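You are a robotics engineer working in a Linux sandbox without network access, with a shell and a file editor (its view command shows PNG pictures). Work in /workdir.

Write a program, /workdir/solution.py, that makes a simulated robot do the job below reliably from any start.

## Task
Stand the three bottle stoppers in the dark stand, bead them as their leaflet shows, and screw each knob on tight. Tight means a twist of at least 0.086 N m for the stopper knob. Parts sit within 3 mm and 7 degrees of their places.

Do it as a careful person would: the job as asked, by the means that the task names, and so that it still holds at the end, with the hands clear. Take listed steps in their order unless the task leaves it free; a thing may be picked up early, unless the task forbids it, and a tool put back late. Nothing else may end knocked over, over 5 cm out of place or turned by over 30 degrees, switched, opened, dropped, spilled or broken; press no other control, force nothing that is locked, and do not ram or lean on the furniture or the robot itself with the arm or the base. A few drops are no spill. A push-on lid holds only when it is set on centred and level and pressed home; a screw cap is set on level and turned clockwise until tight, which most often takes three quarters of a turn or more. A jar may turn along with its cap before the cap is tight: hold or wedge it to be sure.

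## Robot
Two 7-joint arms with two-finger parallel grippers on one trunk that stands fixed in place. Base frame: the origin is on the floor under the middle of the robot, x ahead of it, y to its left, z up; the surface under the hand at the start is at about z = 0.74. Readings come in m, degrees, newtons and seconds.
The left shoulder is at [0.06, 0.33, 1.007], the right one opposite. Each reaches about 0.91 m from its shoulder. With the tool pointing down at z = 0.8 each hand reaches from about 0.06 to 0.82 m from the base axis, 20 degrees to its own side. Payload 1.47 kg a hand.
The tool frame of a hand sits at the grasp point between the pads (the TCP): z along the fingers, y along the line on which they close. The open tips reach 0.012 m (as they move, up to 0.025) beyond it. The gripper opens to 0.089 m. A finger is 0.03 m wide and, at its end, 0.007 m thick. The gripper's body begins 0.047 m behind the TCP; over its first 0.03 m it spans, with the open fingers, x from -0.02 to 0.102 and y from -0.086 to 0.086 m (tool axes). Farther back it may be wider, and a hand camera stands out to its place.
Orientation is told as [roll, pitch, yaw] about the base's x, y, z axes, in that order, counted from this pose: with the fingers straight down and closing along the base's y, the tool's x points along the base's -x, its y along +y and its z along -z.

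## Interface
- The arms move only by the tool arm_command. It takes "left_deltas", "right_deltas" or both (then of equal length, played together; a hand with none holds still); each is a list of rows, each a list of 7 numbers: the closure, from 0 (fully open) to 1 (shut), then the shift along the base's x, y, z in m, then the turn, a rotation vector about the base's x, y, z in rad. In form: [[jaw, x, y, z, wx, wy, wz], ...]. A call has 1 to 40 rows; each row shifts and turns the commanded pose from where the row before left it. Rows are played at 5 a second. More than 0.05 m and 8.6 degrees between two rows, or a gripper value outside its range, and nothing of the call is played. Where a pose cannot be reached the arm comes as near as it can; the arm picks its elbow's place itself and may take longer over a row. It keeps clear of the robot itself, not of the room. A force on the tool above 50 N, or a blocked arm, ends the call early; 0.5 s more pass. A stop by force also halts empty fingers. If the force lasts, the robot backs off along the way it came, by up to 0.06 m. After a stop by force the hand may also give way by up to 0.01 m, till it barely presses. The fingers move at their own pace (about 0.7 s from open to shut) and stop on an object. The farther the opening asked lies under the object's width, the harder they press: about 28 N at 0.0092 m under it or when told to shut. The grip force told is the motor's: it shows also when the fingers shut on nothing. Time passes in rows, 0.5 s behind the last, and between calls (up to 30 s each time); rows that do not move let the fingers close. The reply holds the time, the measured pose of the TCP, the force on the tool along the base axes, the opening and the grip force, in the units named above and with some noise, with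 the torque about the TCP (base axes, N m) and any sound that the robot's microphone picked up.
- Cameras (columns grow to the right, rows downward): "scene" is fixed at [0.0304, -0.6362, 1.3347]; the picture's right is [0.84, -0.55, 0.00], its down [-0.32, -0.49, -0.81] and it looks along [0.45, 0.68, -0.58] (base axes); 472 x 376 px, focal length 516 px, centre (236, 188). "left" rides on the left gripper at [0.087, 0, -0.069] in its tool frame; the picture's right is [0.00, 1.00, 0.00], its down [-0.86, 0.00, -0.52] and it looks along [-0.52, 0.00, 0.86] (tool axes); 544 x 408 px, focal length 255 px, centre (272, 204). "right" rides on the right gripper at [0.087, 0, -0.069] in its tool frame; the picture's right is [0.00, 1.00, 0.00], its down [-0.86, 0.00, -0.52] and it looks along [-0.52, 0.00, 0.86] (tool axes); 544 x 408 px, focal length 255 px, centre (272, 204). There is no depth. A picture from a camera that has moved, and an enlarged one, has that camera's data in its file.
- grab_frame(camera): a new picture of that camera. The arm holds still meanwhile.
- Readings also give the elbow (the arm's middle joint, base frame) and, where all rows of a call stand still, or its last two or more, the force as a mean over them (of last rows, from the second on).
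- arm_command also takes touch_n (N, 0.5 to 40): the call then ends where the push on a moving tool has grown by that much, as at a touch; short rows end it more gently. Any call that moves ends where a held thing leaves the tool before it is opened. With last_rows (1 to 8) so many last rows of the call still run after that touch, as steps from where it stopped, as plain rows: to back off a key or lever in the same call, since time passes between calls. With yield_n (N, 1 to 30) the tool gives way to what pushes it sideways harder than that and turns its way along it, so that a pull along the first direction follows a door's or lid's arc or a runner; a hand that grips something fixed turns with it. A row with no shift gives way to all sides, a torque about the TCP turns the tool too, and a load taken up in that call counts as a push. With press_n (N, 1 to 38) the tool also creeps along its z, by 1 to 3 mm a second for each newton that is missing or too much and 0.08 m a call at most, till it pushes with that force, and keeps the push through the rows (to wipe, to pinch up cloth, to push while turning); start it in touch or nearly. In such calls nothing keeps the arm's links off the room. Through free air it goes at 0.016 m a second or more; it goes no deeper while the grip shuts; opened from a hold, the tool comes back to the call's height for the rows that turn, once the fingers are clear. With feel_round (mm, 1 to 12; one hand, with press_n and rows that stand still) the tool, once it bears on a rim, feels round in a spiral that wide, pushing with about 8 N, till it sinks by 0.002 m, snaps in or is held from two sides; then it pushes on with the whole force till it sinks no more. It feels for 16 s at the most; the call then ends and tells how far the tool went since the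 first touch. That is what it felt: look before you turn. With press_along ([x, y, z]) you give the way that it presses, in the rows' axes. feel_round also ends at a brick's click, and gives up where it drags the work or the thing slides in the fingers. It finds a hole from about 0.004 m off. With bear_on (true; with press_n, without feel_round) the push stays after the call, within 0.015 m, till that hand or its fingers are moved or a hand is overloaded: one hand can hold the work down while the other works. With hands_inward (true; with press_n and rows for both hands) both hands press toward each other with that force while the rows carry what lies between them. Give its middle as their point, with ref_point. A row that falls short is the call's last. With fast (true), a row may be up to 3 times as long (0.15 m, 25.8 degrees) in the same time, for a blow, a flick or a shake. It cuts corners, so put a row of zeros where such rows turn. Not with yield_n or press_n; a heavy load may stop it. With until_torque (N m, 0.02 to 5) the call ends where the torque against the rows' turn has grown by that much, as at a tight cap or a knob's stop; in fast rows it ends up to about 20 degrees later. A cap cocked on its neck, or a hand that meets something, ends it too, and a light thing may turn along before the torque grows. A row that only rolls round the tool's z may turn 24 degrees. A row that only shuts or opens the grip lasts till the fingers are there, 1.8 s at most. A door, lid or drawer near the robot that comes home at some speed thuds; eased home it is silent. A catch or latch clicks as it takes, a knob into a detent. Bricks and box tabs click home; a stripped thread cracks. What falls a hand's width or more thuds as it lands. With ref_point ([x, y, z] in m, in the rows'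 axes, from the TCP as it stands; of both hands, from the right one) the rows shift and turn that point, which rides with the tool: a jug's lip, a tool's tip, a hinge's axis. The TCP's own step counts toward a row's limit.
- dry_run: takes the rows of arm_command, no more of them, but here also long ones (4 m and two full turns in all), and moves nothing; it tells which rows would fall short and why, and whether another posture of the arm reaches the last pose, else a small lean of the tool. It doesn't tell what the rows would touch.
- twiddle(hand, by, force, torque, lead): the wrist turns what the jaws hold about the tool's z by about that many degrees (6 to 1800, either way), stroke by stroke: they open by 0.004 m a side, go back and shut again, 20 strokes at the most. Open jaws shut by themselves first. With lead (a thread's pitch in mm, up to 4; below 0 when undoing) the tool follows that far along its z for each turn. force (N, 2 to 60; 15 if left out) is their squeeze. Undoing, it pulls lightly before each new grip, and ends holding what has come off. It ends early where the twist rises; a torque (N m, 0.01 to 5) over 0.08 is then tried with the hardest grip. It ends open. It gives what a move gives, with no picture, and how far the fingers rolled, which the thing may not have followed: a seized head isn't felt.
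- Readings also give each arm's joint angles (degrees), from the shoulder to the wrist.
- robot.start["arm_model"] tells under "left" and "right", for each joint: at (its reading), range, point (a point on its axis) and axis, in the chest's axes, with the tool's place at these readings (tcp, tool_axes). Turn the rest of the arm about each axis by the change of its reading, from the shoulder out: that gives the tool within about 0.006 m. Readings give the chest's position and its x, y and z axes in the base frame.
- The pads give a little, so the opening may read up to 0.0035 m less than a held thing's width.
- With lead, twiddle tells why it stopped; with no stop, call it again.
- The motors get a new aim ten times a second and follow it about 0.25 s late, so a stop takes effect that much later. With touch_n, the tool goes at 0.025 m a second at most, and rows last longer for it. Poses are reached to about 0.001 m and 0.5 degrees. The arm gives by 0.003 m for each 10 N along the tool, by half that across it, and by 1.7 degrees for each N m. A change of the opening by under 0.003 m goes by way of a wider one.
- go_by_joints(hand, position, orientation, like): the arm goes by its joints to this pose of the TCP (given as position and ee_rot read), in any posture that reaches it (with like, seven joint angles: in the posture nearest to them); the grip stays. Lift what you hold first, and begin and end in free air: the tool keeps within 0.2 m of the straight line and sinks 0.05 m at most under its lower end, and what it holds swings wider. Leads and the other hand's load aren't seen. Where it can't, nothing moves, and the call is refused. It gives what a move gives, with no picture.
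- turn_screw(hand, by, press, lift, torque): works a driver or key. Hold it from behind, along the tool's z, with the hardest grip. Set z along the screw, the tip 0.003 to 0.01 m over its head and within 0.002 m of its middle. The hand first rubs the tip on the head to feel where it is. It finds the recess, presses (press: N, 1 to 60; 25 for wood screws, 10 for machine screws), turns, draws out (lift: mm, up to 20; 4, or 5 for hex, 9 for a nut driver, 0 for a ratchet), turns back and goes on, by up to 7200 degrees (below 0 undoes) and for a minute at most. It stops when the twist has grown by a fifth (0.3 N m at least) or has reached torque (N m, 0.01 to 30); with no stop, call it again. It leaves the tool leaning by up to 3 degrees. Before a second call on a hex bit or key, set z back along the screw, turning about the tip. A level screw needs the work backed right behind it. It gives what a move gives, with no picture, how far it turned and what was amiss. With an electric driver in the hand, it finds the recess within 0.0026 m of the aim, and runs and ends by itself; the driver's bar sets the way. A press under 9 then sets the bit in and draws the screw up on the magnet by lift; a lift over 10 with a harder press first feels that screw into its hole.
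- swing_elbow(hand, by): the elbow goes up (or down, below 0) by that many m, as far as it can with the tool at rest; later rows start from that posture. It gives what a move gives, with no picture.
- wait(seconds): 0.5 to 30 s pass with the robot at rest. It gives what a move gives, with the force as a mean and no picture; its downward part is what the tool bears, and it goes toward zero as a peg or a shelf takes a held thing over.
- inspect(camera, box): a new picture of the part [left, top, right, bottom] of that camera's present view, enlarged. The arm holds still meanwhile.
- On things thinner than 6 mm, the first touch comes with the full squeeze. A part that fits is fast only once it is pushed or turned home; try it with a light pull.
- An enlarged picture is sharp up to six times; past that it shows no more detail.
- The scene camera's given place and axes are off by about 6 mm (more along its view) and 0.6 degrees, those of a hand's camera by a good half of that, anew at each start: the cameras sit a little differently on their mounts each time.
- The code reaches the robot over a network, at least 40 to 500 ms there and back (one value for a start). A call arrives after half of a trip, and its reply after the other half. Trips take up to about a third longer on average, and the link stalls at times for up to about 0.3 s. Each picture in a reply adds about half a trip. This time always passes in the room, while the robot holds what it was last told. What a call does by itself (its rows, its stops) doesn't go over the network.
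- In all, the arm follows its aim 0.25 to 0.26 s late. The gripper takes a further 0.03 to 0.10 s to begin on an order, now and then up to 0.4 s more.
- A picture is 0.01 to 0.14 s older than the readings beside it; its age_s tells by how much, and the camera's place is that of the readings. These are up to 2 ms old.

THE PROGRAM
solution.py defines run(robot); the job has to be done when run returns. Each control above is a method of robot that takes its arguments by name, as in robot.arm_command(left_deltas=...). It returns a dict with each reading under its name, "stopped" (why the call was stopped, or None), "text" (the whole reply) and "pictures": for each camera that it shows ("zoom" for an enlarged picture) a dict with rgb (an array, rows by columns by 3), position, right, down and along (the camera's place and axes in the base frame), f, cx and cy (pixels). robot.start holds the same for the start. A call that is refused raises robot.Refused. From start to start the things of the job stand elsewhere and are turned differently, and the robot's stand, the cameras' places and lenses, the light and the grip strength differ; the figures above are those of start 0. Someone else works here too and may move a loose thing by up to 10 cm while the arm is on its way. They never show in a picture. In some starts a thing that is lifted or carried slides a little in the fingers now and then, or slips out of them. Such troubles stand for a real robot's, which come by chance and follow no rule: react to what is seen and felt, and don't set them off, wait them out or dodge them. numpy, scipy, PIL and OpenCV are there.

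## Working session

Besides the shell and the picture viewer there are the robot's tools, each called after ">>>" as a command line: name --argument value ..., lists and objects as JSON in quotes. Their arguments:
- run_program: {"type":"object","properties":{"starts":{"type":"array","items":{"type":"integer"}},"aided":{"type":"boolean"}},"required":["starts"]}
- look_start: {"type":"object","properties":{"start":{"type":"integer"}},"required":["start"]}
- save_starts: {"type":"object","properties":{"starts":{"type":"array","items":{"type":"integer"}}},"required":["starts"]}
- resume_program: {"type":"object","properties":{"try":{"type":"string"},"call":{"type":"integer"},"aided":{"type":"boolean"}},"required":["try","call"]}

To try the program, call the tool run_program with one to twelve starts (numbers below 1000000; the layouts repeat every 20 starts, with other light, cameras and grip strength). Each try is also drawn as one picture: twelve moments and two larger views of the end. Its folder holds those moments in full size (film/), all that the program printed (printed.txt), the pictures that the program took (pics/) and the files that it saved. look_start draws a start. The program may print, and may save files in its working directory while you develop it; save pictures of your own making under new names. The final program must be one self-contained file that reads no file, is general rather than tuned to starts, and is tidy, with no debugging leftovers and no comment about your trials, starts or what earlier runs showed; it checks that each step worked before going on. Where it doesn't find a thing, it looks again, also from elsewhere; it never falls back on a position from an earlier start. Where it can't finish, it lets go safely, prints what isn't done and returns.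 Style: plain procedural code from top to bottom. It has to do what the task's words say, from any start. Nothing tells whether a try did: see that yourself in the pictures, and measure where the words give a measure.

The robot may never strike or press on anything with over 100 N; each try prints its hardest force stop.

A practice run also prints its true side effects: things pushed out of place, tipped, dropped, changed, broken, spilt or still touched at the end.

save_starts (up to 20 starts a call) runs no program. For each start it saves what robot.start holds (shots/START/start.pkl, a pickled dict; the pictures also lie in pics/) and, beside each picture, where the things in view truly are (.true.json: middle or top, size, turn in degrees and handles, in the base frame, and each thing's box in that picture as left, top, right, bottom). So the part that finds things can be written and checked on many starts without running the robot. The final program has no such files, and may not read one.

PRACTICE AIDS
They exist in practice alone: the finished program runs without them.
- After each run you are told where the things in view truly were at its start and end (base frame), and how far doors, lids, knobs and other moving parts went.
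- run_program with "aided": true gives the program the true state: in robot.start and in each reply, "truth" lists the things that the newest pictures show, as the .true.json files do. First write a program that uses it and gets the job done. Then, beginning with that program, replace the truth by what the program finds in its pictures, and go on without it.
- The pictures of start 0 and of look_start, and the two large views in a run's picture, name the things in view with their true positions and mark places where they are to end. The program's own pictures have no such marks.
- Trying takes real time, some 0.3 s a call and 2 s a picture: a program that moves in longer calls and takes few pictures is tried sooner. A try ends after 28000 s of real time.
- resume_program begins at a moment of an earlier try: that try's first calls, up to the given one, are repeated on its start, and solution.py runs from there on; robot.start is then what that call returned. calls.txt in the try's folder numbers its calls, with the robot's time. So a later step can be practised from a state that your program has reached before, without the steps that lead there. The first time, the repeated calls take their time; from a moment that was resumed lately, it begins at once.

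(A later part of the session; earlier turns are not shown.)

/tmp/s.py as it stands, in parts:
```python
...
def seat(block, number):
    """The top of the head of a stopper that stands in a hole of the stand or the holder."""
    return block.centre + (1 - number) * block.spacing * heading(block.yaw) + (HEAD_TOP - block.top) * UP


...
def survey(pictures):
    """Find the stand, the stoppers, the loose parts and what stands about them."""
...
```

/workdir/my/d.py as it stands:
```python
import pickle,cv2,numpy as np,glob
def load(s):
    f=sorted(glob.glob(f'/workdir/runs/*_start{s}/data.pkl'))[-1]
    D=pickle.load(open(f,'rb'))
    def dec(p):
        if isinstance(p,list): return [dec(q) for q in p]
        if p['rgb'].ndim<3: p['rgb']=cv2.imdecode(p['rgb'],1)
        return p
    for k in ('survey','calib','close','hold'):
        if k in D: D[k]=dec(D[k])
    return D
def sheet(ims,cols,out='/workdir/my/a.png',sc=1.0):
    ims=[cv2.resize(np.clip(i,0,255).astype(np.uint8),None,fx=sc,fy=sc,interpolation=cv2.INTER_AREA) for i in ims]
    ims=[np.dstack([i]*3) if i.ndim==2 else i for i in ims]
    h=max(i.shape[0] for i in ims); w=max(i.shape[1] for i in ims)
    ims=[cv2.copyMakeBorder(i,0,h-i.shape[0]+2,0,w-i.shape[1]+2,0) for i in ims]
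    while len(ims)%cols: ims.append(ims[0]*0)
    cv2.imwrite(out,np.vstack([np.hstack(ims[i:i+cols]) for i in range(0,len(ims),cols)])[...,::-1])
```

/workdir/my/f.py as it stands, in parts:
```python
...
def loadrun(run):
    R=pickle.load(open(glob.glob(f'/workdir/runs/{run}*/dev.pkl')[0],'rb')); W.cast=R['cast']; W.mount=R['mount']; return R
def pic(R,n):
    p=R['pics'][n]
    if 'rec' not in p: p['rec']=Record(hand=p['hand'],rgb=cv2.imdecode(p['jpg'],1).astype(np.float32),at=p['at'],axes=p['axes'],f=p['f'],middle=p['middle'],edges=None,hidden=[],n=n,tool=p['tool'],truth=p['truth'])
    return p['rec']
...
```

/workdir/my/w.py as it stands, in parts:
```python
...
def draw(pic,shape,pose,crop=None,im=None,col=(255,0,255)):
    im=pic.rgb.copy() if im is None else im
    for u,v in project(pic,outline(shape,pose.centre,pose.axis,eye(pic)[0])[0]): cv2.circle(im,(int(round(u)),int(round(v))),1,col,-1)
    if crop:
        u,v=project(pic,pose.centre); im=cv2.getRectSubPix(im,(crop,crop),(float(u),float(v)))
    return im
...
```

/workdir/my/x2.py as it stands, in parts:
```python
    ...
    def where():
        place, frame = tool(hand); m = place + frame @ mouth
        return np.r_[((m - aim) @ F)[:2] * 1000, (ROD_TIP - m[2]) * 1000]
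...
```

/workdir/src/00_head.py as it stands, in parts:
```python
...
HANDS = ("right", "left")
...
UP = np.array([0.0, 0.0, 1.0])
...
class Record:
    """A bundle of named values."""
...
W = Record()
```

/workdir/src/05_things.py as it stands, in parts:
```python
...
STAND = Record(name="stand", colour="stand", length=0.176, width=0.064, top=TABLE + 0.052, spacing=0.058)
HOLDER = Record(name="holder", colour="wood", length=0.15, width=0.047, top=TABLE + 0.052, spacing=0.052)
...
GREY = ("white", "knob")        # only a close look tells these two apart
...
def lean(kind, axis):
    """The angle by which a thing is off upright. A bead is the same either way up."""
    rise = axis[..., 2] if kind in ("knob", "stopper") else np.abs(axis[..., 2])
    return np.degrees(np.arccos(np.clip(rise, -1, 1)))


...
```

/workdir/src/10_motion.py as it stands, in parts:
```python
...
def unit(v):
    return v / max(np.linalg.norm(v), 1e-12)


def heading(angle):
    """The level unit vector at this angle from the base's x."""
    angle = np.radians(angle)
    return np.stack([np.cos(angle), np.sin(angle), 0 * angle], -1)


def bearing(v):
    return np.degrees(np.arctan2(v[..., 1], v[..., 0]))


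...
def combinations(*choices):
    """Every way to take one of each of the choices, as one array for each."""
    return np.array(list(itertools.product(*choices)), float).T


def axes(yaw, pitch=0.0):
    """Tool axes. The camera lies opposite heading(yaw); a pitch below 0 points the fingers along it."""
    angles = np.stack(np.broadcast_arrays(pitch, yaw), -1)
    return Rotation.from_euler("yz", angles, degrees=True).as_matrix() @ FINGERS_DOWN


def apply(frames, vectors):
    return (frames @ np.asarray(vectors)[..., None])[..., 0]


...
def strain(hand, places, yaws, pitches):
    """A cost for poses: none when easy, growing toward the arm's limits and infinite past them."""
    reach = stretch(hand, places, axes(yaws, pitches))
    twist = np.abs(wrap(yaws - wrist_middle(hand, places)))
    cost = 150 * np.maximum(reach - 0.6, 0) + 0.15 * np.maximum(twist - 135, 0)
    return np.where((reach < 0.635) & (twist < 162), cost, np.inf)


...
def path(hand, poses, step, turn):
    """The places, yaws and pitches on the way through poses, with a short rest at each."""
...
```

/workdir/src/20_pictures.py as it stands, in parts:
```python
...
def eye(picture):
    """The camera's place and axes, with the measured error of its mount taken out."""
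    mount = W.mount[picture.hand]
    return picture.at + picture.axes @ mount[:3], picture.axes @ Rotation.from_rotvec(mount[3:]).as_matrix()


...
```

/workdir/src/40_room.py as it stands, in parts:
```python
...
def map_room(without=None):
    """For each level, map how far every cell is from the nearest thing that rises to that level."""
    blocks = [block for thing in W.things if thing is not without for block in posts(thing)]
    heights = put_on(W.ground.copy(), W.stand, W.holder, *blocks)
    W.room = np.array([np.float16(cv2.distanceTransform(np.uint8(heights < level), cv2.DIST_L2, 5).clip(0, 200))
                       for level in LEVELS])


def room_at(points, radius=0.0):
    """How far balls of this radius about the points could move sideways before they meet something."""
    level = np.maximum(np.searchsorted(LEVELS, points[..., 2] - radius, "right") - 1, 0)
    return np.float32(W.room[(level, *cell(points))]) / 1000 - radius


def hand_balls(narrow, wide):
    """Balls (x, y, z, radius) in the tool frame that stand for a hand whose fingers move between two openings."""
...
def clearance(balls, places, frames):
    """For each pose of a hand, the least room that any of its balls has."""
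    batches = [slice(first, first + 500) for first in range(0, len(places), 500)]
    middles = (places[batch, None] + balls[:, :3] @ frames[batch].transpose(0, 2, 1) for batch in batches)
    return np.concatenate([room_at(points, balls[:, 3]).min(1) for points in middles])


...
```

View /workdir/runs/038_start160/film.png

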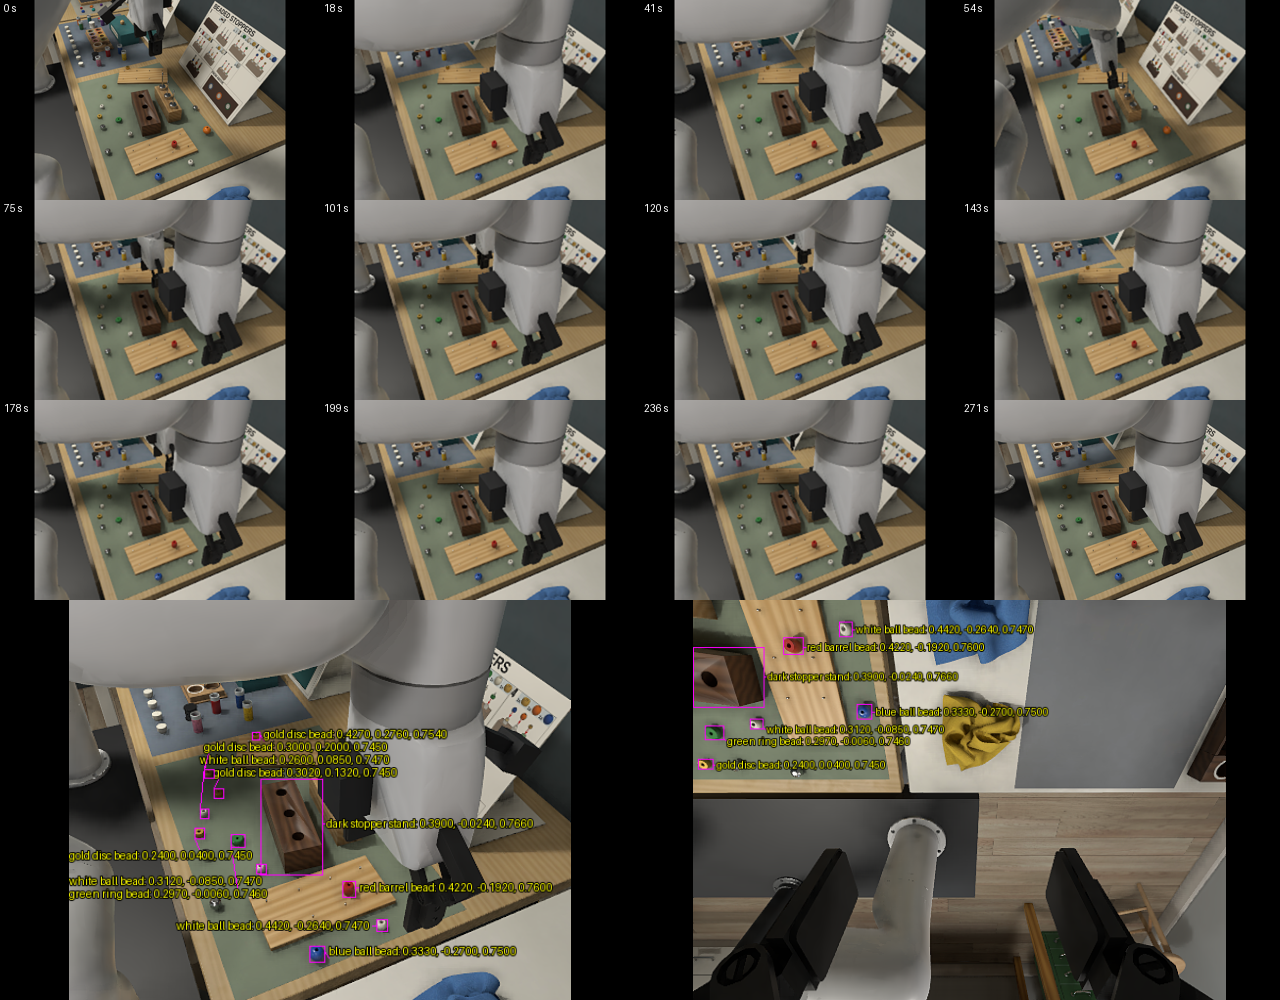

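```bash
cd /workdir && python - <<'EOF'
import glob,itertools,pickle,json,os,numpy as np
np.set_printoptions(precision=2,suppress=True,linewidth=200)
for f in sorted(glob.glob('runs/03[468]_*/calls.txt')):
    c=[l.split()[3] for l in open(f) if len(l.split())>3]
    print(f[5:17],[n for k,g in itertools.groupby(c) if k=='go_by_joints' and (n:=len(list(g)))>2],end='; ')
print()
s=pickle.load(open(sorted(glob.glob('shots/*/start.pkl'))[0],'rb'))
for h in ('left','right'): print(h,s['arm_model'][h]['range'])
for r in sorted(glob.glob('runs/038_*')):
    R=pickle.load(open(r+'/dev.pkl','rb')); js=sorted(glob.glob(r+'/pics/*_zoom.json'),key=lambda p:int(os.path.basename(p).split('_')[0]))
    for h in ('left','right'):
        d=np.array([(np.array(json.load(open(j))['position'])-p['at'])*1000 for j,p in zip(js,R['pics']) if p['hand']==h])
        print(r[5:],h,len(d),np.median(d,0),d.std(0),np.abs(d-np.median(d,0)).max(0))
EOF
for s in 161 165; do echo "== $s"; grep -v survey runs/038_start$s/log.txt | cut -c1-190 | awk '/standing stopper 3 MB/{p=1} p||'"$([ $s = 165 ] && echo 1 || echo 0)" | head -34; done
```

```text
034_start200 []; 034_start201 []; 034_start202 []; 034_start203 []; 034_start204 []; 034_start205 []; 034_start206 []; 034_start207 []; 034_start208 []; 034_start209 []; 036_start210 []; 036_start211 []; 036_start212 []; 036_start213 []; 036_start214 []; 036_start215 []; 036_start216 []; 036_start217 []; 036_start218 []; 036_start219 []; 038_start160 []; 038_start161 []; 038_start162 []; 038_start163 [7]; 038_start165 []; 038_start167 []; 
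left [[-175.0, 175.0], [-116.0, 118.0], [-175.0, 175.0], [-3.0, 181.0], [-175.0, 175.0], [-95.0, 178.0], [-175.0, 175.0]]
right [[-175.0, 175.0], [-116.0, 118.0], [-175.0, 175.0], [-3.0, 181.0], [-175.0, 175.0], [-95.0, 178.0], [-175.0, 175.0]]
038_start160 left 26 [-1.07  0.86  0.36] [0.18 0.22 0.26] [0.36 0.41 0.62]
038_start160 right 17 [-0.55  0.01 -0.2 ] [0.22 0.22 0.31] [0.5  0.47 0.79]
038_start161 left 50 [-1.47  1.24  0.54] [0.24 0.25 0.24] [0.6  0.63 0.83]
038_start161 right 90 [-0.6  -0.01 -0.51] [0.19 0.26 0.25] [0.59 0.69 0.8 ]
038_start162 left 70 [1.27 0.64 0.36] [0.18 0.21 0.26] [0.48 0.5  0.84]
038_start162 right 75 [ 0.27  0.3  -0.31] [0.2  0.23 0.24] [0.74 0.47 1.04]
038_start163 left 62 [ 3.42  0.23 -0.42] [1.01 0.75 0.62] [4.31 2.13 2.06]
038_start163 right 60 [ 0.29  0.22 -0.3 ] [0.22 0.22 0.28] [0.77 0.49 0.81]
038_start165 left 45 [1.27 1.42 0.58] [0.4  0.29 0.27] [0.8  0.7  0.78]
038_start165 right 68 [ 0.11  0.46 -0.4 ] [0.33 0.34 0.25] [0.99 0.92 0.79]
038_start167 left 117 [-1.04 -0.89  0.46] [0.21 0.23 0.2 ] [0.55 0.88 0.56]
038_start167 right 66 [-0.18 -0.49 -0.38] [0.24 0.21 0.23] [0.59 0.52 0.65]
== 161
 348.8 == standing stopper 3 MB 335 real 408
 351.4   fit#56 find_stopper stopper p50 0.19 moved [ 2.  -0.1  0. ] lean 0 err [0.7 0.2 0. ]
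 354.5   at draw_stopper right [ 520. -104.  907.] yaw -139 pitch 0 cost 8.4 off [ 0.6 -0.3  0.2] J [ 10  12  18 113  -4  56 -10]
 355.4   fit#57 grip stopper p51 0.22 moved [-0.7 -0.2  0. ] lean 0 err [-0. -0.  0.]
 371.8   SOUND heard: thud
 375.2 !!  standing stopper 3 INJECT drop ['sink_stopper']
 420.7   fit#58 find_stopper stopper p60 -0.06 moved [-1.9 -2.6  0. ] lean 0
 428.5   fit#59 find_stopper stopper p61 -0.01 moved [12.9 -7.9  0. ] lean 0
 471.3   fit#60 find_fallen_stopper rod p72 0.16 moved [ 0.2  1.5 -1.1] lean 79
 482.2   fit#61 find_stopper stopper p73 0.23 moved [0.2 0.4 0. ] lean 79 err [0.6 0.5 0.5]
 484.1 !!  standing stopper 3 no clear pose is in reach ['draw_stopper', 'go_to_best', 'go_to_best']
 527.9   fit#62 find_stopper stopper p82 -0.00 moved [2.4 6.4 0. ] lean 0
 535.5   fit#63 find_stopper stopper p83 -0.01 moved [1.5 5.1 0. ] lean 0
 577.0   fit#64 find_fallen_stopper rod p94 0.12 moved [ 1.6  3.7 -0.7] lean 78
 591.5   fit#65 find_stopper stopper p95 0.25 moved [-0.3  0.8  0. ] lean 78 err [0.4 1.  1.3]
 593.5 !!  standing stopper 3 no clear pose is in reach ['draw_stopper', 'go_to_best', 'go_to_best']
 640.2   fit#66 find_stopper stopper p104 -0.01 moved [-0.7 -3.1  0. ] lean 0
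 647.9   fit#67 find_stopper stopper p105 -0.06 moved [9.4 6.8 0. ] lean 0
 684.6   at look right [449. -54. 920.] yaw -210 pitch -30 cost 8.2 off [3.2 1.5 0.2] J [  5  19  22 104  18  77  49]
 690.6   fit#68 find_fallen_stopper rod p116 0.17 moved [ 0.4  1.6 -1.3] lean 78
 702.5   fit#69 find_stopper stopper p117 0.19 moved [-0.  -0.3  0. ] lean 78 err [ 0.5 -0.1  0.8]
 704.5 !!  standing stopper 3 no clear pose is in reach ['draw_stopper', 'go_to_best', 'go_to_best']
 750.8   at look right [391. -53. 920.] yaw -254 pitch -30 cost 9.7 off [-3.2  0.3  3.4] J [  0  -9  27 137  44  53  74]
 750.8   fit#70 find_stopper stopper p126 -0.00 moved [-2.1 -8.8  0. ] lean 0
 758.5   fit#71 find_stopper stopper p127 -0.03 moved [ 7.2 -9.7  0. ] lean 0
 798.3   at look right [447. -52. 920.] yaw -114 pitch 15 cost 9.5 off [-1.3  0.9 -0.5] J [  4  -4  29 133  16  38 -44]
 800.7   at look right [445. -58. 920.] yaw -109 pitch -30 cost 13.8 off [-1.  -1.2  0. ] J [ 18  27  30  92 -24  93 -17]
 800.7   fit#72 find_fallen_stopper rod p138 0.14 moved [ 6.4  0.3 -1. ] lean 80
 811.1   fit#73 find_stopper stopper p139 0.20 moved [0.  0.3 0. ] lean 80 err [0.4 0.3 0.4]
 813.0 !!  standing stopper 3 no clear pose is in reach ['draw_stopper', 'go_to_best', 'go_to_best']
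== 165
   0.0 == finding the things MB 129 real 0
  81.8 calib right [-0.5  0.6  1.3 -4.  -5.8  6.9] [459.5 -56.8 792. ] 86.5
 111.8 calib left [-0.5  0.6 -3.2 -9.3 -0.6  1.3] [459.5 -56.7 792. ] 86.6
 111.8 == standing stopper 1 MB 341 real 137
 128.0   fit#30 find_stopper stopper p16 0.22 moved [-1.   0.1  0. ] lean 0 err [-0.5  0.3  0. ]
 133.3   at draw_stopper right [553. -18. 907.] yaw -179 pitch 0 cost 8.4 off [ 0.7 -1.6  2.3] J [ 13  26  23  94 -12  62  40]
 134.5   fit#31 grip stopper p17 0.23 moved [ 0.4 -0.5  0. ] lean 0 err [-0.  -0.2  0. ]
 155.8 bias right [ 0.1  0.4 -0.7] False
 155.8 bias left [1.3 1.3 0.6] False
 161.5 !!  standing stopper 1 INJECT drop ['sink_stopper']
 220.9   fit#32 find_stopper stopper p28 -0.04 moved [-2.4 -0.5  0. ] lean 0
 231.8   fit#33 find_stopper stopper p29 -0.05 moved [12.7  7.7  0. ] lean 0
 290.6   fit#34 find_fallen_stopper rod p40 0.14 moved [ 6.3 -0.7 -0.2] lean 78
 312.5   fit#35 find_stopper stopper p41 0.21 moved [ 0.5 -0.8  0. ] lean 78 err [ 0.2 -0.3  1.7]
 315.3 !!  standing stopper 1 no clear pose is in reach ['draw_stopper', 'go_to_best', 'go_to_best']
 368.6   fit#36 find_stopper stopper p50 -0.05 moved [6.9 4.6 0. ] lean 0
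 379.7   fit#37 find_stopper stopper p51 -0.00 moved [-8.8  0.6  0. ] lean 0
 437.0   fit#38 find_fallen_stopper rod p62 0.12 moved [ 4.6  1.5 -0.6] lean 77
 451.0   fit#39 find_stopper stopper p63 0.25 moved [-1.1 -1.2  0. ] lean 77 err [-1.4 -0.5  1.7]
 453.8 !!  standing stopper 1 no clear pose is in reach ['draw_stopper', 'go_to_best', 'go_to_best']
 511.2   fit#40 find_stopper stopper p72 -0.04 moved [-1.2 -7.   0. ] lean 0
 522.4   fit#41 find_stopper stopper p73 -0.05 moved [ 7.  -0.4  0. ] lean 0
 581.7   fit#42 find_fallen_stopper rod p84 0.15 moved [6.1 0.2 0.1] lean 77
 594.9   fit#43 find_stopper stopper p85 0.17 moved [ 2.7 -1.7  0. ] lean 77 err [ 2.8 -1.3  2.4]
 597.8 !!  standing stopper 1 no clear pose is in reach ['draw_stopper', 'go_to_best', 'go_to_best']
 657.8   at look left [422.  37. 920.] yaw 134 pitch -30 cost 8.2 off [-1.   1.6  2.2] J [32 27 11 88 -6 96 -1]
 657.8   fit#44 find_stopper stopper p94 -0.07 moved [-4.8 -8.6  0. ] lean 0
 668.4   fit#45 find_stopper stopper p95 -0.04 moved [ 7.6 -0.3  0. ] lean 0
 715.4   at look right [559. -44. 970.] yaw -168 pitch -15 cost 10.5 off [-2.1  1.6  1.3] J [16 36 19 67 -5 93 22]
 725.2   fit#46 find_fallen_stopper rod p106 0.05 moved [  4.8  -1.7 -17.1] lean 81
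 755.8   fit#47 find_fallen_stopper rod p109 0.03 moved [  2.6  15.6 -20.9] lean 49
 785.9   fit#48 find_fallen_stopper rod p112 0.06 moved [  6.   17.5 -14.3] lean 42
 785.9 !!  standing stopper 1 the stopper is nowhere to be seen ['seek_stopper', 'find_fallen_stopper']
```

```bash
cd /workdir && python - <<'EOF'
import glob,itertools,pickle,json,os,numpy as np
np.set_printoptions(precision=2,suppress=True,linewidth=200)
for r in sorted(glob.glob('runs/038_*')):
    R=pickle.load(open(r+'/dev.pkl','rb')); js=sorted(glob.glob(r+'/pics/*_zoom.json'),key=lambda p:int(os.path.basename(p).split('_')[0]))
    for h in ('left','right'):
        P=[(j,p) for j,p in zip(js,R['pics']) if p['hand']==h]
        d=np.array([(np.array(json.load(open(j))['position'])-p['at'])*1000 for j,p in P])
        A=np.concatenate([np.c_[np.eye(3),p['tool'][1]] for j,p in P]); x=np.linalg.lstsq(A,d.ravel(),rcond=None)[0]
        print(r[5:],h,'base',x[:3],'tool',x[3:],'res',(d.ravel()-A@x).reshape(-1,3).std(0))
EOF
grep -h "grip stopper" runs/038_*/log.txt | cut -c1-120; grep -v "survey\|at look" runs/038_start163/log.txt | cut -c1-170 | tail -32
```

```text
038_start160 left base [-1.04  0.89  0.38] tool [-0.07  0.02 -0.01] res [0.17 0.22 0.26]
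038_start160 right base [-0.51 -0.02 -0.09] tool [-0.04 -0.05  0.1 ] res [0.21 0.22 0.31]
038_start161 left base [-1.38  1.17 -0.11] tool [ 0.1  -0.1  -0.67] res [0.24 0.24 0.24]
038_start161 right base [-0.56 -0.02 -0.53] tool [-0.03 -0.   -0.06] res [0.19 0.26 0.25]
038_start162 left base [1.29 0.62 0.4 ] tool [ 0.01 -0.01  0.04] res [0.18 0.21 0.26]
038_start162 right base [ 0.26  0.34 -0.53] tool [ 0.01  0.07 -0.23] res [0.19 0.22 0.23]
038_start163 left base [1.22 0.19 0.29] tool [ 2.12 -0.06  1.18] res [0.19 0.23 0.27]
038_start163 right base [ 0.3   0.24 -0.42] tool [ 0.04 -0.01 -0.16] res [0.22 0.23 0.27]
038_start165 left base [1.31 1.37 0.17] tool [-0.   -0.06 -0.36] res [0.39 0.29 0.27]
038_start165 right base [ 0.12  0.4  -0.49] tool [ 0.01 -0.   -0.11] res [0.33 0.33 0.25]
038_start167 left base [-1.1  -0.88  0.4 ] tool [ 0.05 -0.   -0.05] res [0.22 0.22 0.2 ]
038_start167 right base [-0.11 -0.48 -0.3 ] tool [-0.06 -0.    0.05] res [0.23 0.22 0.23]
 103.9   fit#30 grip stopper p17 0.23 moved [0.  0.3 0. ] lean 0 err [ 0.3 -0.3  0. ]
 244.5   fit#35 grip stopper p42 0.10 moved [ 0.2 -0.1  0. ] lean 76 err [ 0.7 -0.8  1.6]
 108.3   fit#29 grip stopper p17 0.23 moved [ 0.1 -0.1  0. ] lean 0 err [-0.6  0.4  0. ]
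 193.3   fit#33 grip stopper p31 0.22 moved [0.5 0.1 0. ] lean 0 err [ 0.5 -0.1  0. ]
 234.1   fit#43 grip stopper p35 0.21 moved [-0.2  0.4  0. ] lean 0 err [0. 0. 0.]
 313.4   fit#47 grip stopper p47 0.22 moved [0.2 0.3 0. ] lean 0 err [-0.1  0.2  0. ]
 355.4   fit#57 grip stopper p51 0.22 moved [-0.7 -0.2  0. ] lean 0 err [-0. -0.  0.]
 115.1   fit#30 grip stopper p17 0.18 moved [ 0.  -0.5  0. ] lean 0 err [-0.5 -0.4  0. ]
 268.1   fit#35 grip stopper p42 0.13 moved [0.3 0.1 0. ] lean 78 err [-0.8  1.1  0.7]
 410.1   fit#40 grip stopper p65 0.13 moved [-0.4 -0.2  0. ] lean 77 err [-0.8  1.   1. ]
 461.5   fit#50 grip stopper p69 0.18 moved [-0.4 -0.2  0. ] lean 0 err [-0.  -0.5  0. ]
 611.7   fit#55 grip stopper p92 0.12 moved [0.  0.1 0. ] lean 78 err [-0.7  1.4  1.4]
 654.2   fit#65 grip stopper p96 0.19 moved [-1.8  0.7  0. ] lean 0 err [-0.7  0.1  0. ]
 807.4   fit#70 grip stopper p119 0.14 moved [-0.9  0.5  0. ] lean 77 err [0.1 0.4 1.6]
 947.2   fit#75 grip stopper p142 0.11 moved [-4.9  2.5  0. ] lean 78 err [-0.7  1.   1.2]
 113.5   fit#32 grip stopper p17 0.20 moved [0.1 0.1 0. ] lean 0 err [-0.1  0.1  0. ]
 256.9   fit#37 grip stopper p42 0.11 moved [0.3 0.4 0. ] lean 77 err [1.1 1.4 1.5]
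 299.5   fit#47 grip stopper p46 0.20 moved [-0.1 -0.   0. ] lean 0 err [0.3 0.  0. ]
 442.6   fit#52 grip stopper p69 0.19 moved [-0.1  0.1  0. ] lean 77 err [0.8 0.7 1.6]
 492.5   fit#62 grip stopper p73 0.22 moved [0.5 0.2 0. ] lean 0 err [ 0.3 -0.3  0. ]
 630.4   fit#67 grip stopper p96 0.05 moved [0.2 0.2 0. ] lean 77 err [ 0.8 -0.2  1.1]
 770.1   fit#72 grip stopper p119 0.11 moved [0.4 0.3 0. ] lean 77 err [ 0.7 -0.1  1.1]
 134.5   fit#31 grip stopper p17 0.23 moved [ 0.4 -0.5  0. ] lean 0 err [-0.  -0.2  0. ]
 113.2   fit#29 grip stopper p17 0.20 moved [0.1 0.3 0. ] lean 0 err [-0.  -0.3  0. ]
 443.9   fit#40 grip stopper p72 0.15 moved [-0.1  0.5  0. ] lean 64 err [ 0.8  0.  -0.2]
 489.8   fit#50 grip stopper p76 0.19 moved [-0.3 -0.   0. ] lean 0 err [ 0.8 -0.3  0. ]
 636.8   fit#55 grip stopper p99 0.19 moved [-0.2 -0.5  0. ] lean 55 err [0.9 0.2 1.5]
 681.7   fit#65 grip stopper p103 0.20 moved [-0.4  0.4  0. ] lean 0 err [0.5 0.1 0. ]
1131.2   fit#80 grip stopper p180 0.10 moved [-0.2 -0.3  0. ] lean 77 err [ 0.5 -1.5  1.3]
 436.5   fit#51 find_stopper stopper p68 0.24 moved [-0.3  0.2  0. ] lean 77 err [0.9 0.6 1.6]
 441.8   at draw_stopper left [341.  -5. 877.] yaw 187 pitch 58 cost 13.0 off [1.5 0.1 0. ] J [ 53   3  20 142 -78  60 140]
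 442.6   fit#52 grip stopper p69 0.19 moved [-0.1  0.1  0. ] lean 77 err [0.8 0.7 1.6]
 463.0   at over_hole left [415.  -2. 926.] yaw 140 pitch -20 cost 0.0 off [ 0.1 -0.5  0.1] J [ 52  22 -11  94   5  85   0]
 463.0   held p70 [11.1 -0.2 43.2] lean 0.7 err [ 0.6  0.2 -1.4] 1
 463.0   fit#59 sink_stopper hole p70 0.77 moved [ 0.4 -0.5  0. ] lean 0
 473.5   stop sink_stopper {'touch_n': 4} row 8 (left hand):  z 0.8516 F [0.4, -0.4, -0.6]
 478.7   fit#60 find_stopper stopper p71 0.23 moved [-0.7  0.2  0. ] lean 0 err [ 0.7 -0.3  0. ]
 478.7 == standing stopper 3 MB 342 real 558
 488.1   fit#61 find_stopper stopper p72 0.21 moved [-2.  -0.5  0. ] lean 0 err [-0.2 -0.4  0. ]
 491.6   at draw_stopper right [623. -79. 907.] yaw -180 pitch 0 cost 8.4 off [-0.7 -1.1  1. ] J [12 32 16 84 -9 65 29]
 492.5   fit#62 grip stopper p73 0.22 moved [0.5 0.2 0. ] lean 0 err [ 0.3 -0.3  0. ]
 509.6 !!  standing stopper 3 INJECT drop ['sink_stopper']
 554.6   fit#63 find_stopper stopper p82 -0.02 moved [3.5 2.2 0. ] lean 0
 563.2   fit#64 find_stopper stopper p83 -0.03 moved [4.8 7.  0. ] lean 0
 607.8   fit#65 find_fallen_stopper rod p94 0.19 moved [ 4.9  5.6 -1.2] lean 77
 621.8   fit#66 find_stopper stopper p95 0.21 moved [ 0.1 -0.2  0. ] lean 77 err [ 0.6 -0.4  1.1]
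 629.6   at draw_stopper right [474. -95. 825.] yaw -159 pitch 58 cost 22.4 off [-1.   2.3 -0.4] J [ -60  -48  104  145  171   28 -119]
 630.4   fit#67 grip stopper p96 0.05 moved [0.2 0.2 0. ] lean 77 err [ 0.8 -0.2  1.1]
 630.4 !!  standing stopper 3 the stopper is not where it should be ['draw_stopper', 'grip', 'locate']
 635.0   REFUSED go_by_joints {'hand': 'right', 'position': [0.33, -0.42, 1.1], 'orientation': [0.0, 0.0, 180.0], 'like': [-20, -35, 0, 125, 0, 90, 0]} it found no way th
 688.8   fit#68 find_stopper stopper p105 0.01 moved [ 1.5 -7.4  0. ] lean 0
 698.1   fit#69 find_stopper stopper p106 -0.01 moved [ 5.5 -2.   0. ] lean 0
 743.9   fit#70 find_fallen_stopper rod p117 0.18 moved [ 7.7  1.6 -1.1] lean 77
 763.8   fit#71 find_stopper stopper p118 0.19 moved [-0.  -0.2  0. ] lean 77 err [ 0.4 -0.3  1.1]
 769.2   at draw_stopper right [476. -94. 828.] yaw -159 pitch 43 cost 23.0 off [-0.4 -0.5 -1.6] J [-92 -24 121 156 -13 -32  33]
 770.1   fit#72 grip stopper p119 0.11 moved [0.4 0.3 0. ] lean 77 err [ 0.7 -0.1  1.1]
 789.2   at over_hole right [462. -41. 925.] yaw -250 pitch -35 cost 0.0 off [ 1.1 -2.  -0.8] J [-51  26  80 123  11  47  89]
 789.2   held p120 [17.9  0.3 39.5] lean 0.4 err [ 1.4  0.3 -2.7] 1
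 789.2   fit#79 sink_stopper hole p120 0.66 moved [ 0.1 -0.5  0. ] lean 0
 799.7   stop sink_stopper {'touch_n': 4} row 9 (right hand): z 0.8497 F [0.5, -1.4, 0.6]
 805.3   fit#80 find_stopper stopper p121 0.21 moved [-0.8  2.7  0. ] lean 0 err [ 0.2 -0.6  0. ]
```

```bash
cd /workdir/my && cat f.py w.py | head -60; grep -v "survey\|at look" ../runs/038_start167/log.txt | grep "fallen\|!!\|==" | cut -c1-150; grep -v "survey\|at look" ../runs/038_start162/log.txt | grep -B4 -A0 "did not get\|slipped" | cut -c1-170; tail -32 ../runs/035_start4/solution.py | cut -c1-220
```

```text
# f.py run out-size fit numbers or who-names : draw fits
from w import *
import pickle
def loadrun(run):
    R=pickle.load(open(glob.glob(f'/workdir/runs/{run}*/dev.pkl')[0],'rb')); W.cast=R['cast']; W.mount=R['mount']; return R
def pic(R,n):
    p=R['pics'][n]
    if 'rec' not in p: p['rec']=Record(hand=p['hand'],rgb=cv2.imdecode(p['jpg'],1).astype(np.float32),at=p['at'],axes=p['axes'],f=p['f'],middle=p['middle'],edges=None,hidden=[],n=n,tool=p['tool'],truth=p['truth'])
    return p['rec']
if __name__=='__main__':
    R=loadrun(sys.argv[1]); size=int(sys.argv[2]); ims={}
    for i,f in enumerate(R['fits']):
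        if str(i) in sys.argv[3:] or f['who'] in sys.argv[3:]:
            W.mount=f['mount']
            for n in f['pics']:
                p=pic(R,n); im=ims.setdefault(n,[p.rgb.copy(),project(p,f['centre'])])[0]
                draw(p,Record(**f['shape']),Record(centre=f['centre'],axis=f['axis']),im=im)
    out=[]
    for n,(im,uv) in ims.items():
        im=cv2.resize(im,(size*4//3,size),interpolation=cv2.INTER_AREA); cv2.putText(im,'p%d'%n,(3,14),0,0.5,(255,255,0),1); out.append(im)
    sheet(out,max(1,1650//(size*4//3)))
import glob,sys,time
exec(''.join(open(f).read() for f in sorted(glob.glob('/workdir/src/*.py'))))
from d import load,sheet
np.set_printoptions(precision=2,suppress=True,linewidth=200)
def P(p):
    if isinstance(p,list): return [P(q) for q in p]
    return Record(hand=p['hand'],rgb=p['rgb'].astype(np.float32),at=np.array(p['position']),axes=np.array([p['right'],p['down'],p['along']]).T,f=p['f'],middle=np.array([p['cx'],p['cy']])-0.5,edges=None,hidden=[],thing=p.get('thing'),tool=p['tool'])
def get(s):
    D=load(s); W.mount={h:np.zeros(6) for h in HANDS}; W.cast={}
    R=Record(truth=D['truth'],**{k:P(D[k]) for k in ('survey','calib','close','hold') if k in D})
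    for h in HANDS: measure_cast(h,[p for p in R.survey if p.hand==h])
    return R
def draw(pic,shape,pose,crop=None,im=None,col=(255,0,255)):
    im=pic.rgb.copy() if im is None else im
    for u,v in project(pic,outline(shape,pose.centre,pose.axis,eye(pic)[0])[0]): cv2.circle(im,(int(round(u)),int(round(v))),1,col,-1)
    if crop:
        u,v=project(pic,pose.centre); im=cv2.getRectSubPix(im,(crop,crop),(float(u),float(v)))
    return im
def getc(s):
    D=get(s); m=np.load(f'/workdir/my/mount{s}.npy'); D.mount={h:m[i,:6] for i,h in enumerate(HANDS)}; D.cast=dict(W.cast); W.mount=D.mount; return D
def kind(t): return 'knob' if 'knob' in t['name'] else 'stopper' if 'bottle' in t['name'] else t['name'].split()[0]

def mosaic(ps,z):
    a=sum(sample(p.rgb,project(p,map_places(z))) for p in ps); n=sum(sample(p.rgb*0+1,project(p,map_places(z))) for p in ps); return a/np.maximum(n,0.5)
   0.0 == finding the things MB 129 real 0
  92.5 == standing stopper 1 MB 326 real 132
 134.4 !!  standing stopper 1 INJECT drop ['sink_stopper']
 240.0   fit#32 find_fallen_stopper rod p40 0.03 moved [ 3.4 16.1 -7.6] lean 42
 266.4   fit#33 find_fallen_stopper rod p43 0.02 moved [ 2.3 16.9 -5.2] lean 48
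 291.0   fit#34 find_fallen_stopper rod p46 0.01 moved [  3.5  -7.3 -16.2] lean 42 err [ -6.5  -6.3 -11.2]
 291.0 !!  standing stopper 1 the stopper is nowhere to be seen ['seek_stopper', 'find_fallen_stopper']
 404.7   fit#37 find_fallen_stopper rod p67 0.00 moved [ -0.9  -3.9 -17.5] lean 51
 426.7   fit#38 find_fallen_stopper rod p70 0.12 moved [ 14.9  -0.7 -24.9] lean 64
 482.6 == standing stopper 2 MB 340 real 575
 510.5 !!  standing stopper 2 INJECT drop ['sink_stopper']
 617.8   fit#53 find_fallen_stopper rod p97 0.15 moved [ 12.6   2.7 -19.8] lean 55
 674.2 == standing stopper 3 MB 340 real 794
 699.8 !!  standing stopper 3 INJECT drop ['sink_stopper']
 803.2   fit#68 find_fallen_stopper rod p124 0.05 moved [ -2.    0.4 -21.1] lean 56
 826.2   fit#69 find_fallen_stopper rod p127 0.02 moved [  5.7  20.7 -10.4] lean 46
 850.5   fit#70 find_fallen_stopper rod p130 0.03 moved [ 20.1   2.6 -16.5] lean 39
 850.5 !!  standing stopper 3 the stopper is nowhere to be seen ['seek_stopper', 'find_fallen_stopper']
 958.8   fit#73 find_fallen_stopper rod p151 0.05 moved [ -3.    3.  -22.3] lean 71
 982.6   fit#74 find_fallen_stopper rod p154 0.02 moved [ 2.2 16.7 -6.5] lean 46
1004.9   fit#75 find_fallen_stopper rod p157 0.02 moved [ 10.1   9.4 -10. ] lean 52
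1004.9 !!  standing stopper 3 the stopper is nowhere to be seen ['seek_stopper', 'find_fallen_stopper']
1113.3   fit#78 find_fallen_stopper rod p178 0.13 moved [ -0.7   5.6 -17.1] lean 77
 259.1   fit#34 find_stopper stopper p41 0.23 moved [-0.9  0.4  0. ] lean 78 err [-1.1  1.   0.7]
 267.3   at draw_stopper right [603.   6. 829.] yaw -75 pitch 58 cost 26.7 off [-0.8 -0.4 -1.3] J [-35  86  77  91 -27  49 -79]
 268.1   fit#35 grip stopper p42 0.13 moved [0.3 0.1 0. ] lean 78 err [-0.8  1.1  0.7]
 272.6   stop grip {'touch_n': 4} row 11 (right hand) z 0.7861 F [-0.1, -0.3, -0.5]
 274.7 !!  standing stopper 1 the fingers did not get hold of it ['draw_stopper', 'grip']
--
 800.0   fit#69 find_stopper stopper p118 0.23 moved [ 0.8 -0.1  0. ] lean 77 err [ 1.  -0.1  1.6]
 806.4   at draw_stopper right [513. -77. 833.] yaw -128 pitch 57 cost 27.6 off [-0.5  1.   1.3] J [-50  66  78 149  24 -39 -88]
 807.4   fit#70 grip stopper p119 0.14 moved [-0.9  0.5  0. ] lean 77 err [0.1 0.4 1.6]
 824.5   SOUND heard: thud
 826.9 !!  standing stopper 3 it slipped out of the fingers ['sink_stopper', 'sink_stopper', 'over_hole', 'go_to_best', 'go_to_best', 'go', 'play', 'play']tail: cannot open '../runs/035_start4/solution.py' for reading: No such file or directory
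```

```bash
cd /workdir/my && cat > v1.py <<'EOF'
from f import *
out=[]
for r,ns in (('161',(71,73)),('165',(39,41,105)),('167',(39,45,123,150)),('162',(42,)),('163',(96,))):
    R=loadrun('038_start'+r)
    for n in ns:
        p=pic(R,n); im=p.rgb.copy()
        for f in R['fits']:
            if n in f['pics']: draw(p,Record(**f['shape']),Record(centre=f['centre'],axis=f['axis']),im=im)
        im=cv2.resize(im,(400,300),interpolation=cv2.INTER_AREA); cv2.putText(im,f'{r} p{n}',(3,16),0,0.55,(255,255,0),2); out.append(im)
sheet(out,4)
EOF
python v1.py; ls -la a.png; diff -rq ../src ../src_bak_1345
```

```text
-rw-r--r-- 1 agent agent 1565396 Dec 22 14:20 a.png
Files ../src/00_head.py and ../src_bak_1345/00_head.py differ
Files ../src/05_things.py and ../src_bak_1345/05_things.py differ
Files ../src/10_motion.py and ../src_bak_1345/10_motion.py differ
Files ../src/20_pictures.py and ../src_bak_1345/20_pictures.py differ
Files ../src/40_room.py and ../src_bak_1345/40_room.py differ
Files ../src/60_pick.py and ../src_bak_1345/60_pick.py differ
Files ../src/70_job.py and ../src_bak_1345/70_job.py differ
```

View /workdir/my/a.png

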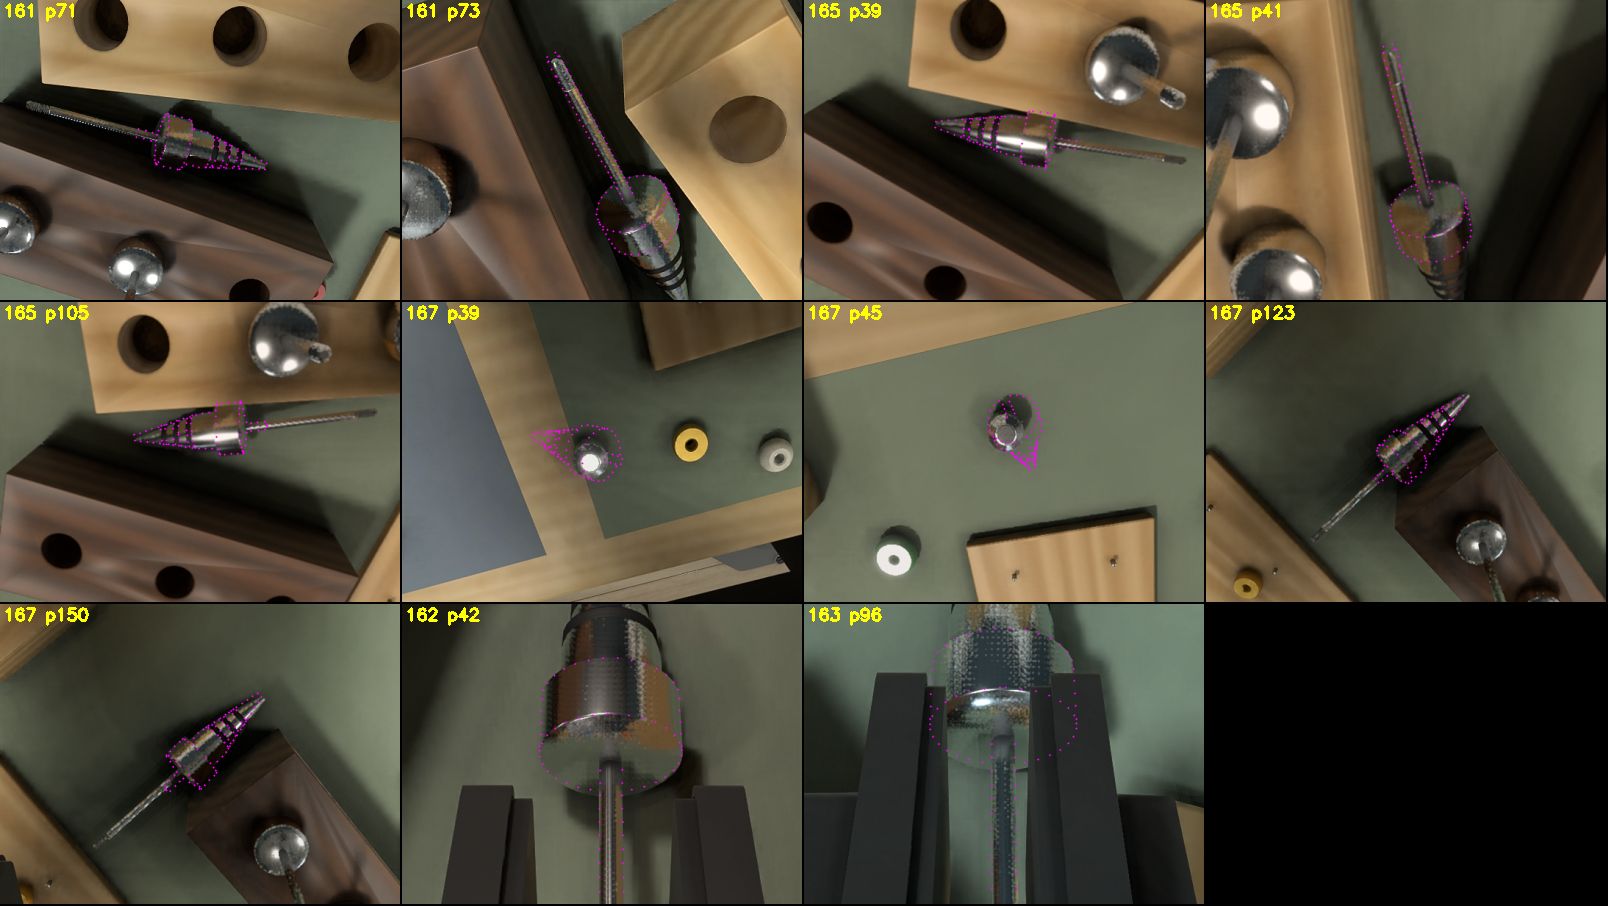

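```bash
cd /workdir/my && cat > n17.py <<'EOF'
from f import *
W.shoulder={'left':np.array([0.06,0.33,1.007]),'right':np.array([0.06,-0.33,1.007])}
W.arm={h:Record(held=None) for h in HANDS}; W.offset={h:np.zeros(3) for h in HANDS}
def feas(c,a,rolls,alongs=(0.031,0.041,0.051)):
    tipped=lean('stopper',a); res=[]
    p,along,aside,deep=combinations(tipped-np.arange(20,111,10),alongs,(0,-0.008,0.008),(0.015,0.021))
    yaw=bearing(a)+0*p
    for r in rolls:
        Rr=Rotation.from_rotvec(r*a,degrees=True).as_matrix(); fr=Rr@axes(yaw,p); place=c+np.outer(along,a)-apply(fr,np.c_[aside,0*aside,deep])
        y=fr[0,:,1]; up=unit(UP-y[2]*y); b=hand_balls(0,0.009)
        st=np.isfinite(np.minimum(*[strain(h,place+0.085*UP,yaw,p) for h in HANDS]))
        cl=np.min([clearance(b,place+k*up,fr) for k in (0,0.025,0.055)],0); res.append(np.where(st,cl,-1).max())
    return np.array(res)
rolls=(0,-15,15,-30,30,-45,45)
if __name__=='__main__':
  W.failures=1
  for r,k,number in (('038_start161',60,2),('038_start165',34,0)):
    R=loadrun(r); f=R['fits'][k]; ov=[i for i in range(f['pics'][0]) if R['pics'][i]['at'][2]>1.12][-16:-8]
    W.stand, W.holder = Record(**vars(STAND), yaw=90), Record(**vars(HOLDER), yaw=90)
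    W.stoppers=[Record(kind="stopper", number=n, axis=UP, beads=[], placed=n<number, capped=False) for n in range(3)]
    survey([pic(R,i) for i in ov]); s=W.stoppers[number]; s.centre,s.axis=f['centre']+0.02*f['axis'],f['axis']
    spine = s.centre + np.outer(np.linspace(-0.06, 0.06, 25), s.axis)
    W.things = [t for t in W.things if t.kind not in GREY or cdist([t.centre[:2]], spine[:, :2]).min() > 0.011]
    map_room(s); print(r,feas(s.centre,s.axis,rolls)*1000,'rod room',room_at(s.centre+np.outer([0,0.03,0.06],s.axis))*1000,[(t.kind,round(float(t.score),2),t.centre*1000) for t in W.things if t.kind!='stopper' and cdist([t.centre[:2]],spine[:,:2]).min()<0.04])
  for c in pickle.load(open('cases.pkl','rb')):
    W.things=[Record(**t) for t in c['things']]; W.stand,W.holder,W.ground=Record(**c['stand']),Record(**c['holder']),c['ground']
    s=[t for t in W.things if t.kind=='stopper' and t.number==c['number']][0]; map_room(s); print(c['r'],c['number'],'lean %d'%lean('stopper',s.axis),feas(s.centre,s.axis,rolls)*1000,'rod room',room_at(s.centre+np.outer([0,0.03,0.06],s.axis))*1000)
  rng=np.random.default_rng(0); T=[]
  for r in sorted(glob.glob('../runs/028*/dev.pkl')):
    R=loadrun(r.split('/')[2]); ps=[pic(R,i) for i in range(8)]; W.failures=0
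    W.stand, W.holder = Record(**vars(STAND), yaw=90), Record(**vars(HOLDER), yaw=90)
    W.stoppers=[Record(kind="stopper", number=n, axis=UP, beads=[], placed=False, capped=False) for n in range(3)]; survey(ps)
    for number in range(3):
        s=W.stoppers[number]; map_room(s); n=0
        for _ in range(400):
            a=heading(rng.uniform(0,360))*np.sin(np.radians(77))+UP*np.cos(np.radians(77)); u=rng.uniform()
            c=(u*seat(W.stand,number)+(1-u)*seat(W.holder,number)+rng.normal(0,0.035,3))*[1,1,0]+0.7555*UP
            if room_at(c+np.outer([-0.057,-0.04,-0.025,-0.007,0.02,0.04,0.06],a)+0.004*UP).__sub__([0.001,0.005,0.008,0.012,0.002,0.002,0.002]).min()<0: continue
            T.append(np.maximum.accumulate(feas(c,a,rolls))[::2]>0.001); n+=1
            if n==10: break
  print(len(T),np.mean(T,0))
EOF
time python n17.py
```

```text
038_start161 [ 0.  0.  0. -1.  0. -6.  0.] rod room [13. 11.  9.] []
038_start165 [ -6.  -12.    0.  -11.8   1.4 -32.    2. ] rod room [17.58 15.98 12.98] []
162 1 lean 54 [19.19 20.58  5.39 27.36  2.59 32.38  3.8 ] rod room [26.   45.16 45.78]
165 1 lean 78 [  0.38  -7.21   6.2  -11.8    7.2  -23.     7.59] rod room [30.75 20.58 12.  ]
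167 1 lean 77 [ 10.     5.     4.36   0.     5.16 -14.    12.  ] rod room [44.   24.39  6.  ]
169 1 lean 77 [ 0.  0.  0.  0. -6.  0. -6.] rod room [13.98 11.    8.  ]
298 [0.8  0.85 0.87 0.88]
real	2m6.277s
user	2m0.221s
sys	0m9.158s
```

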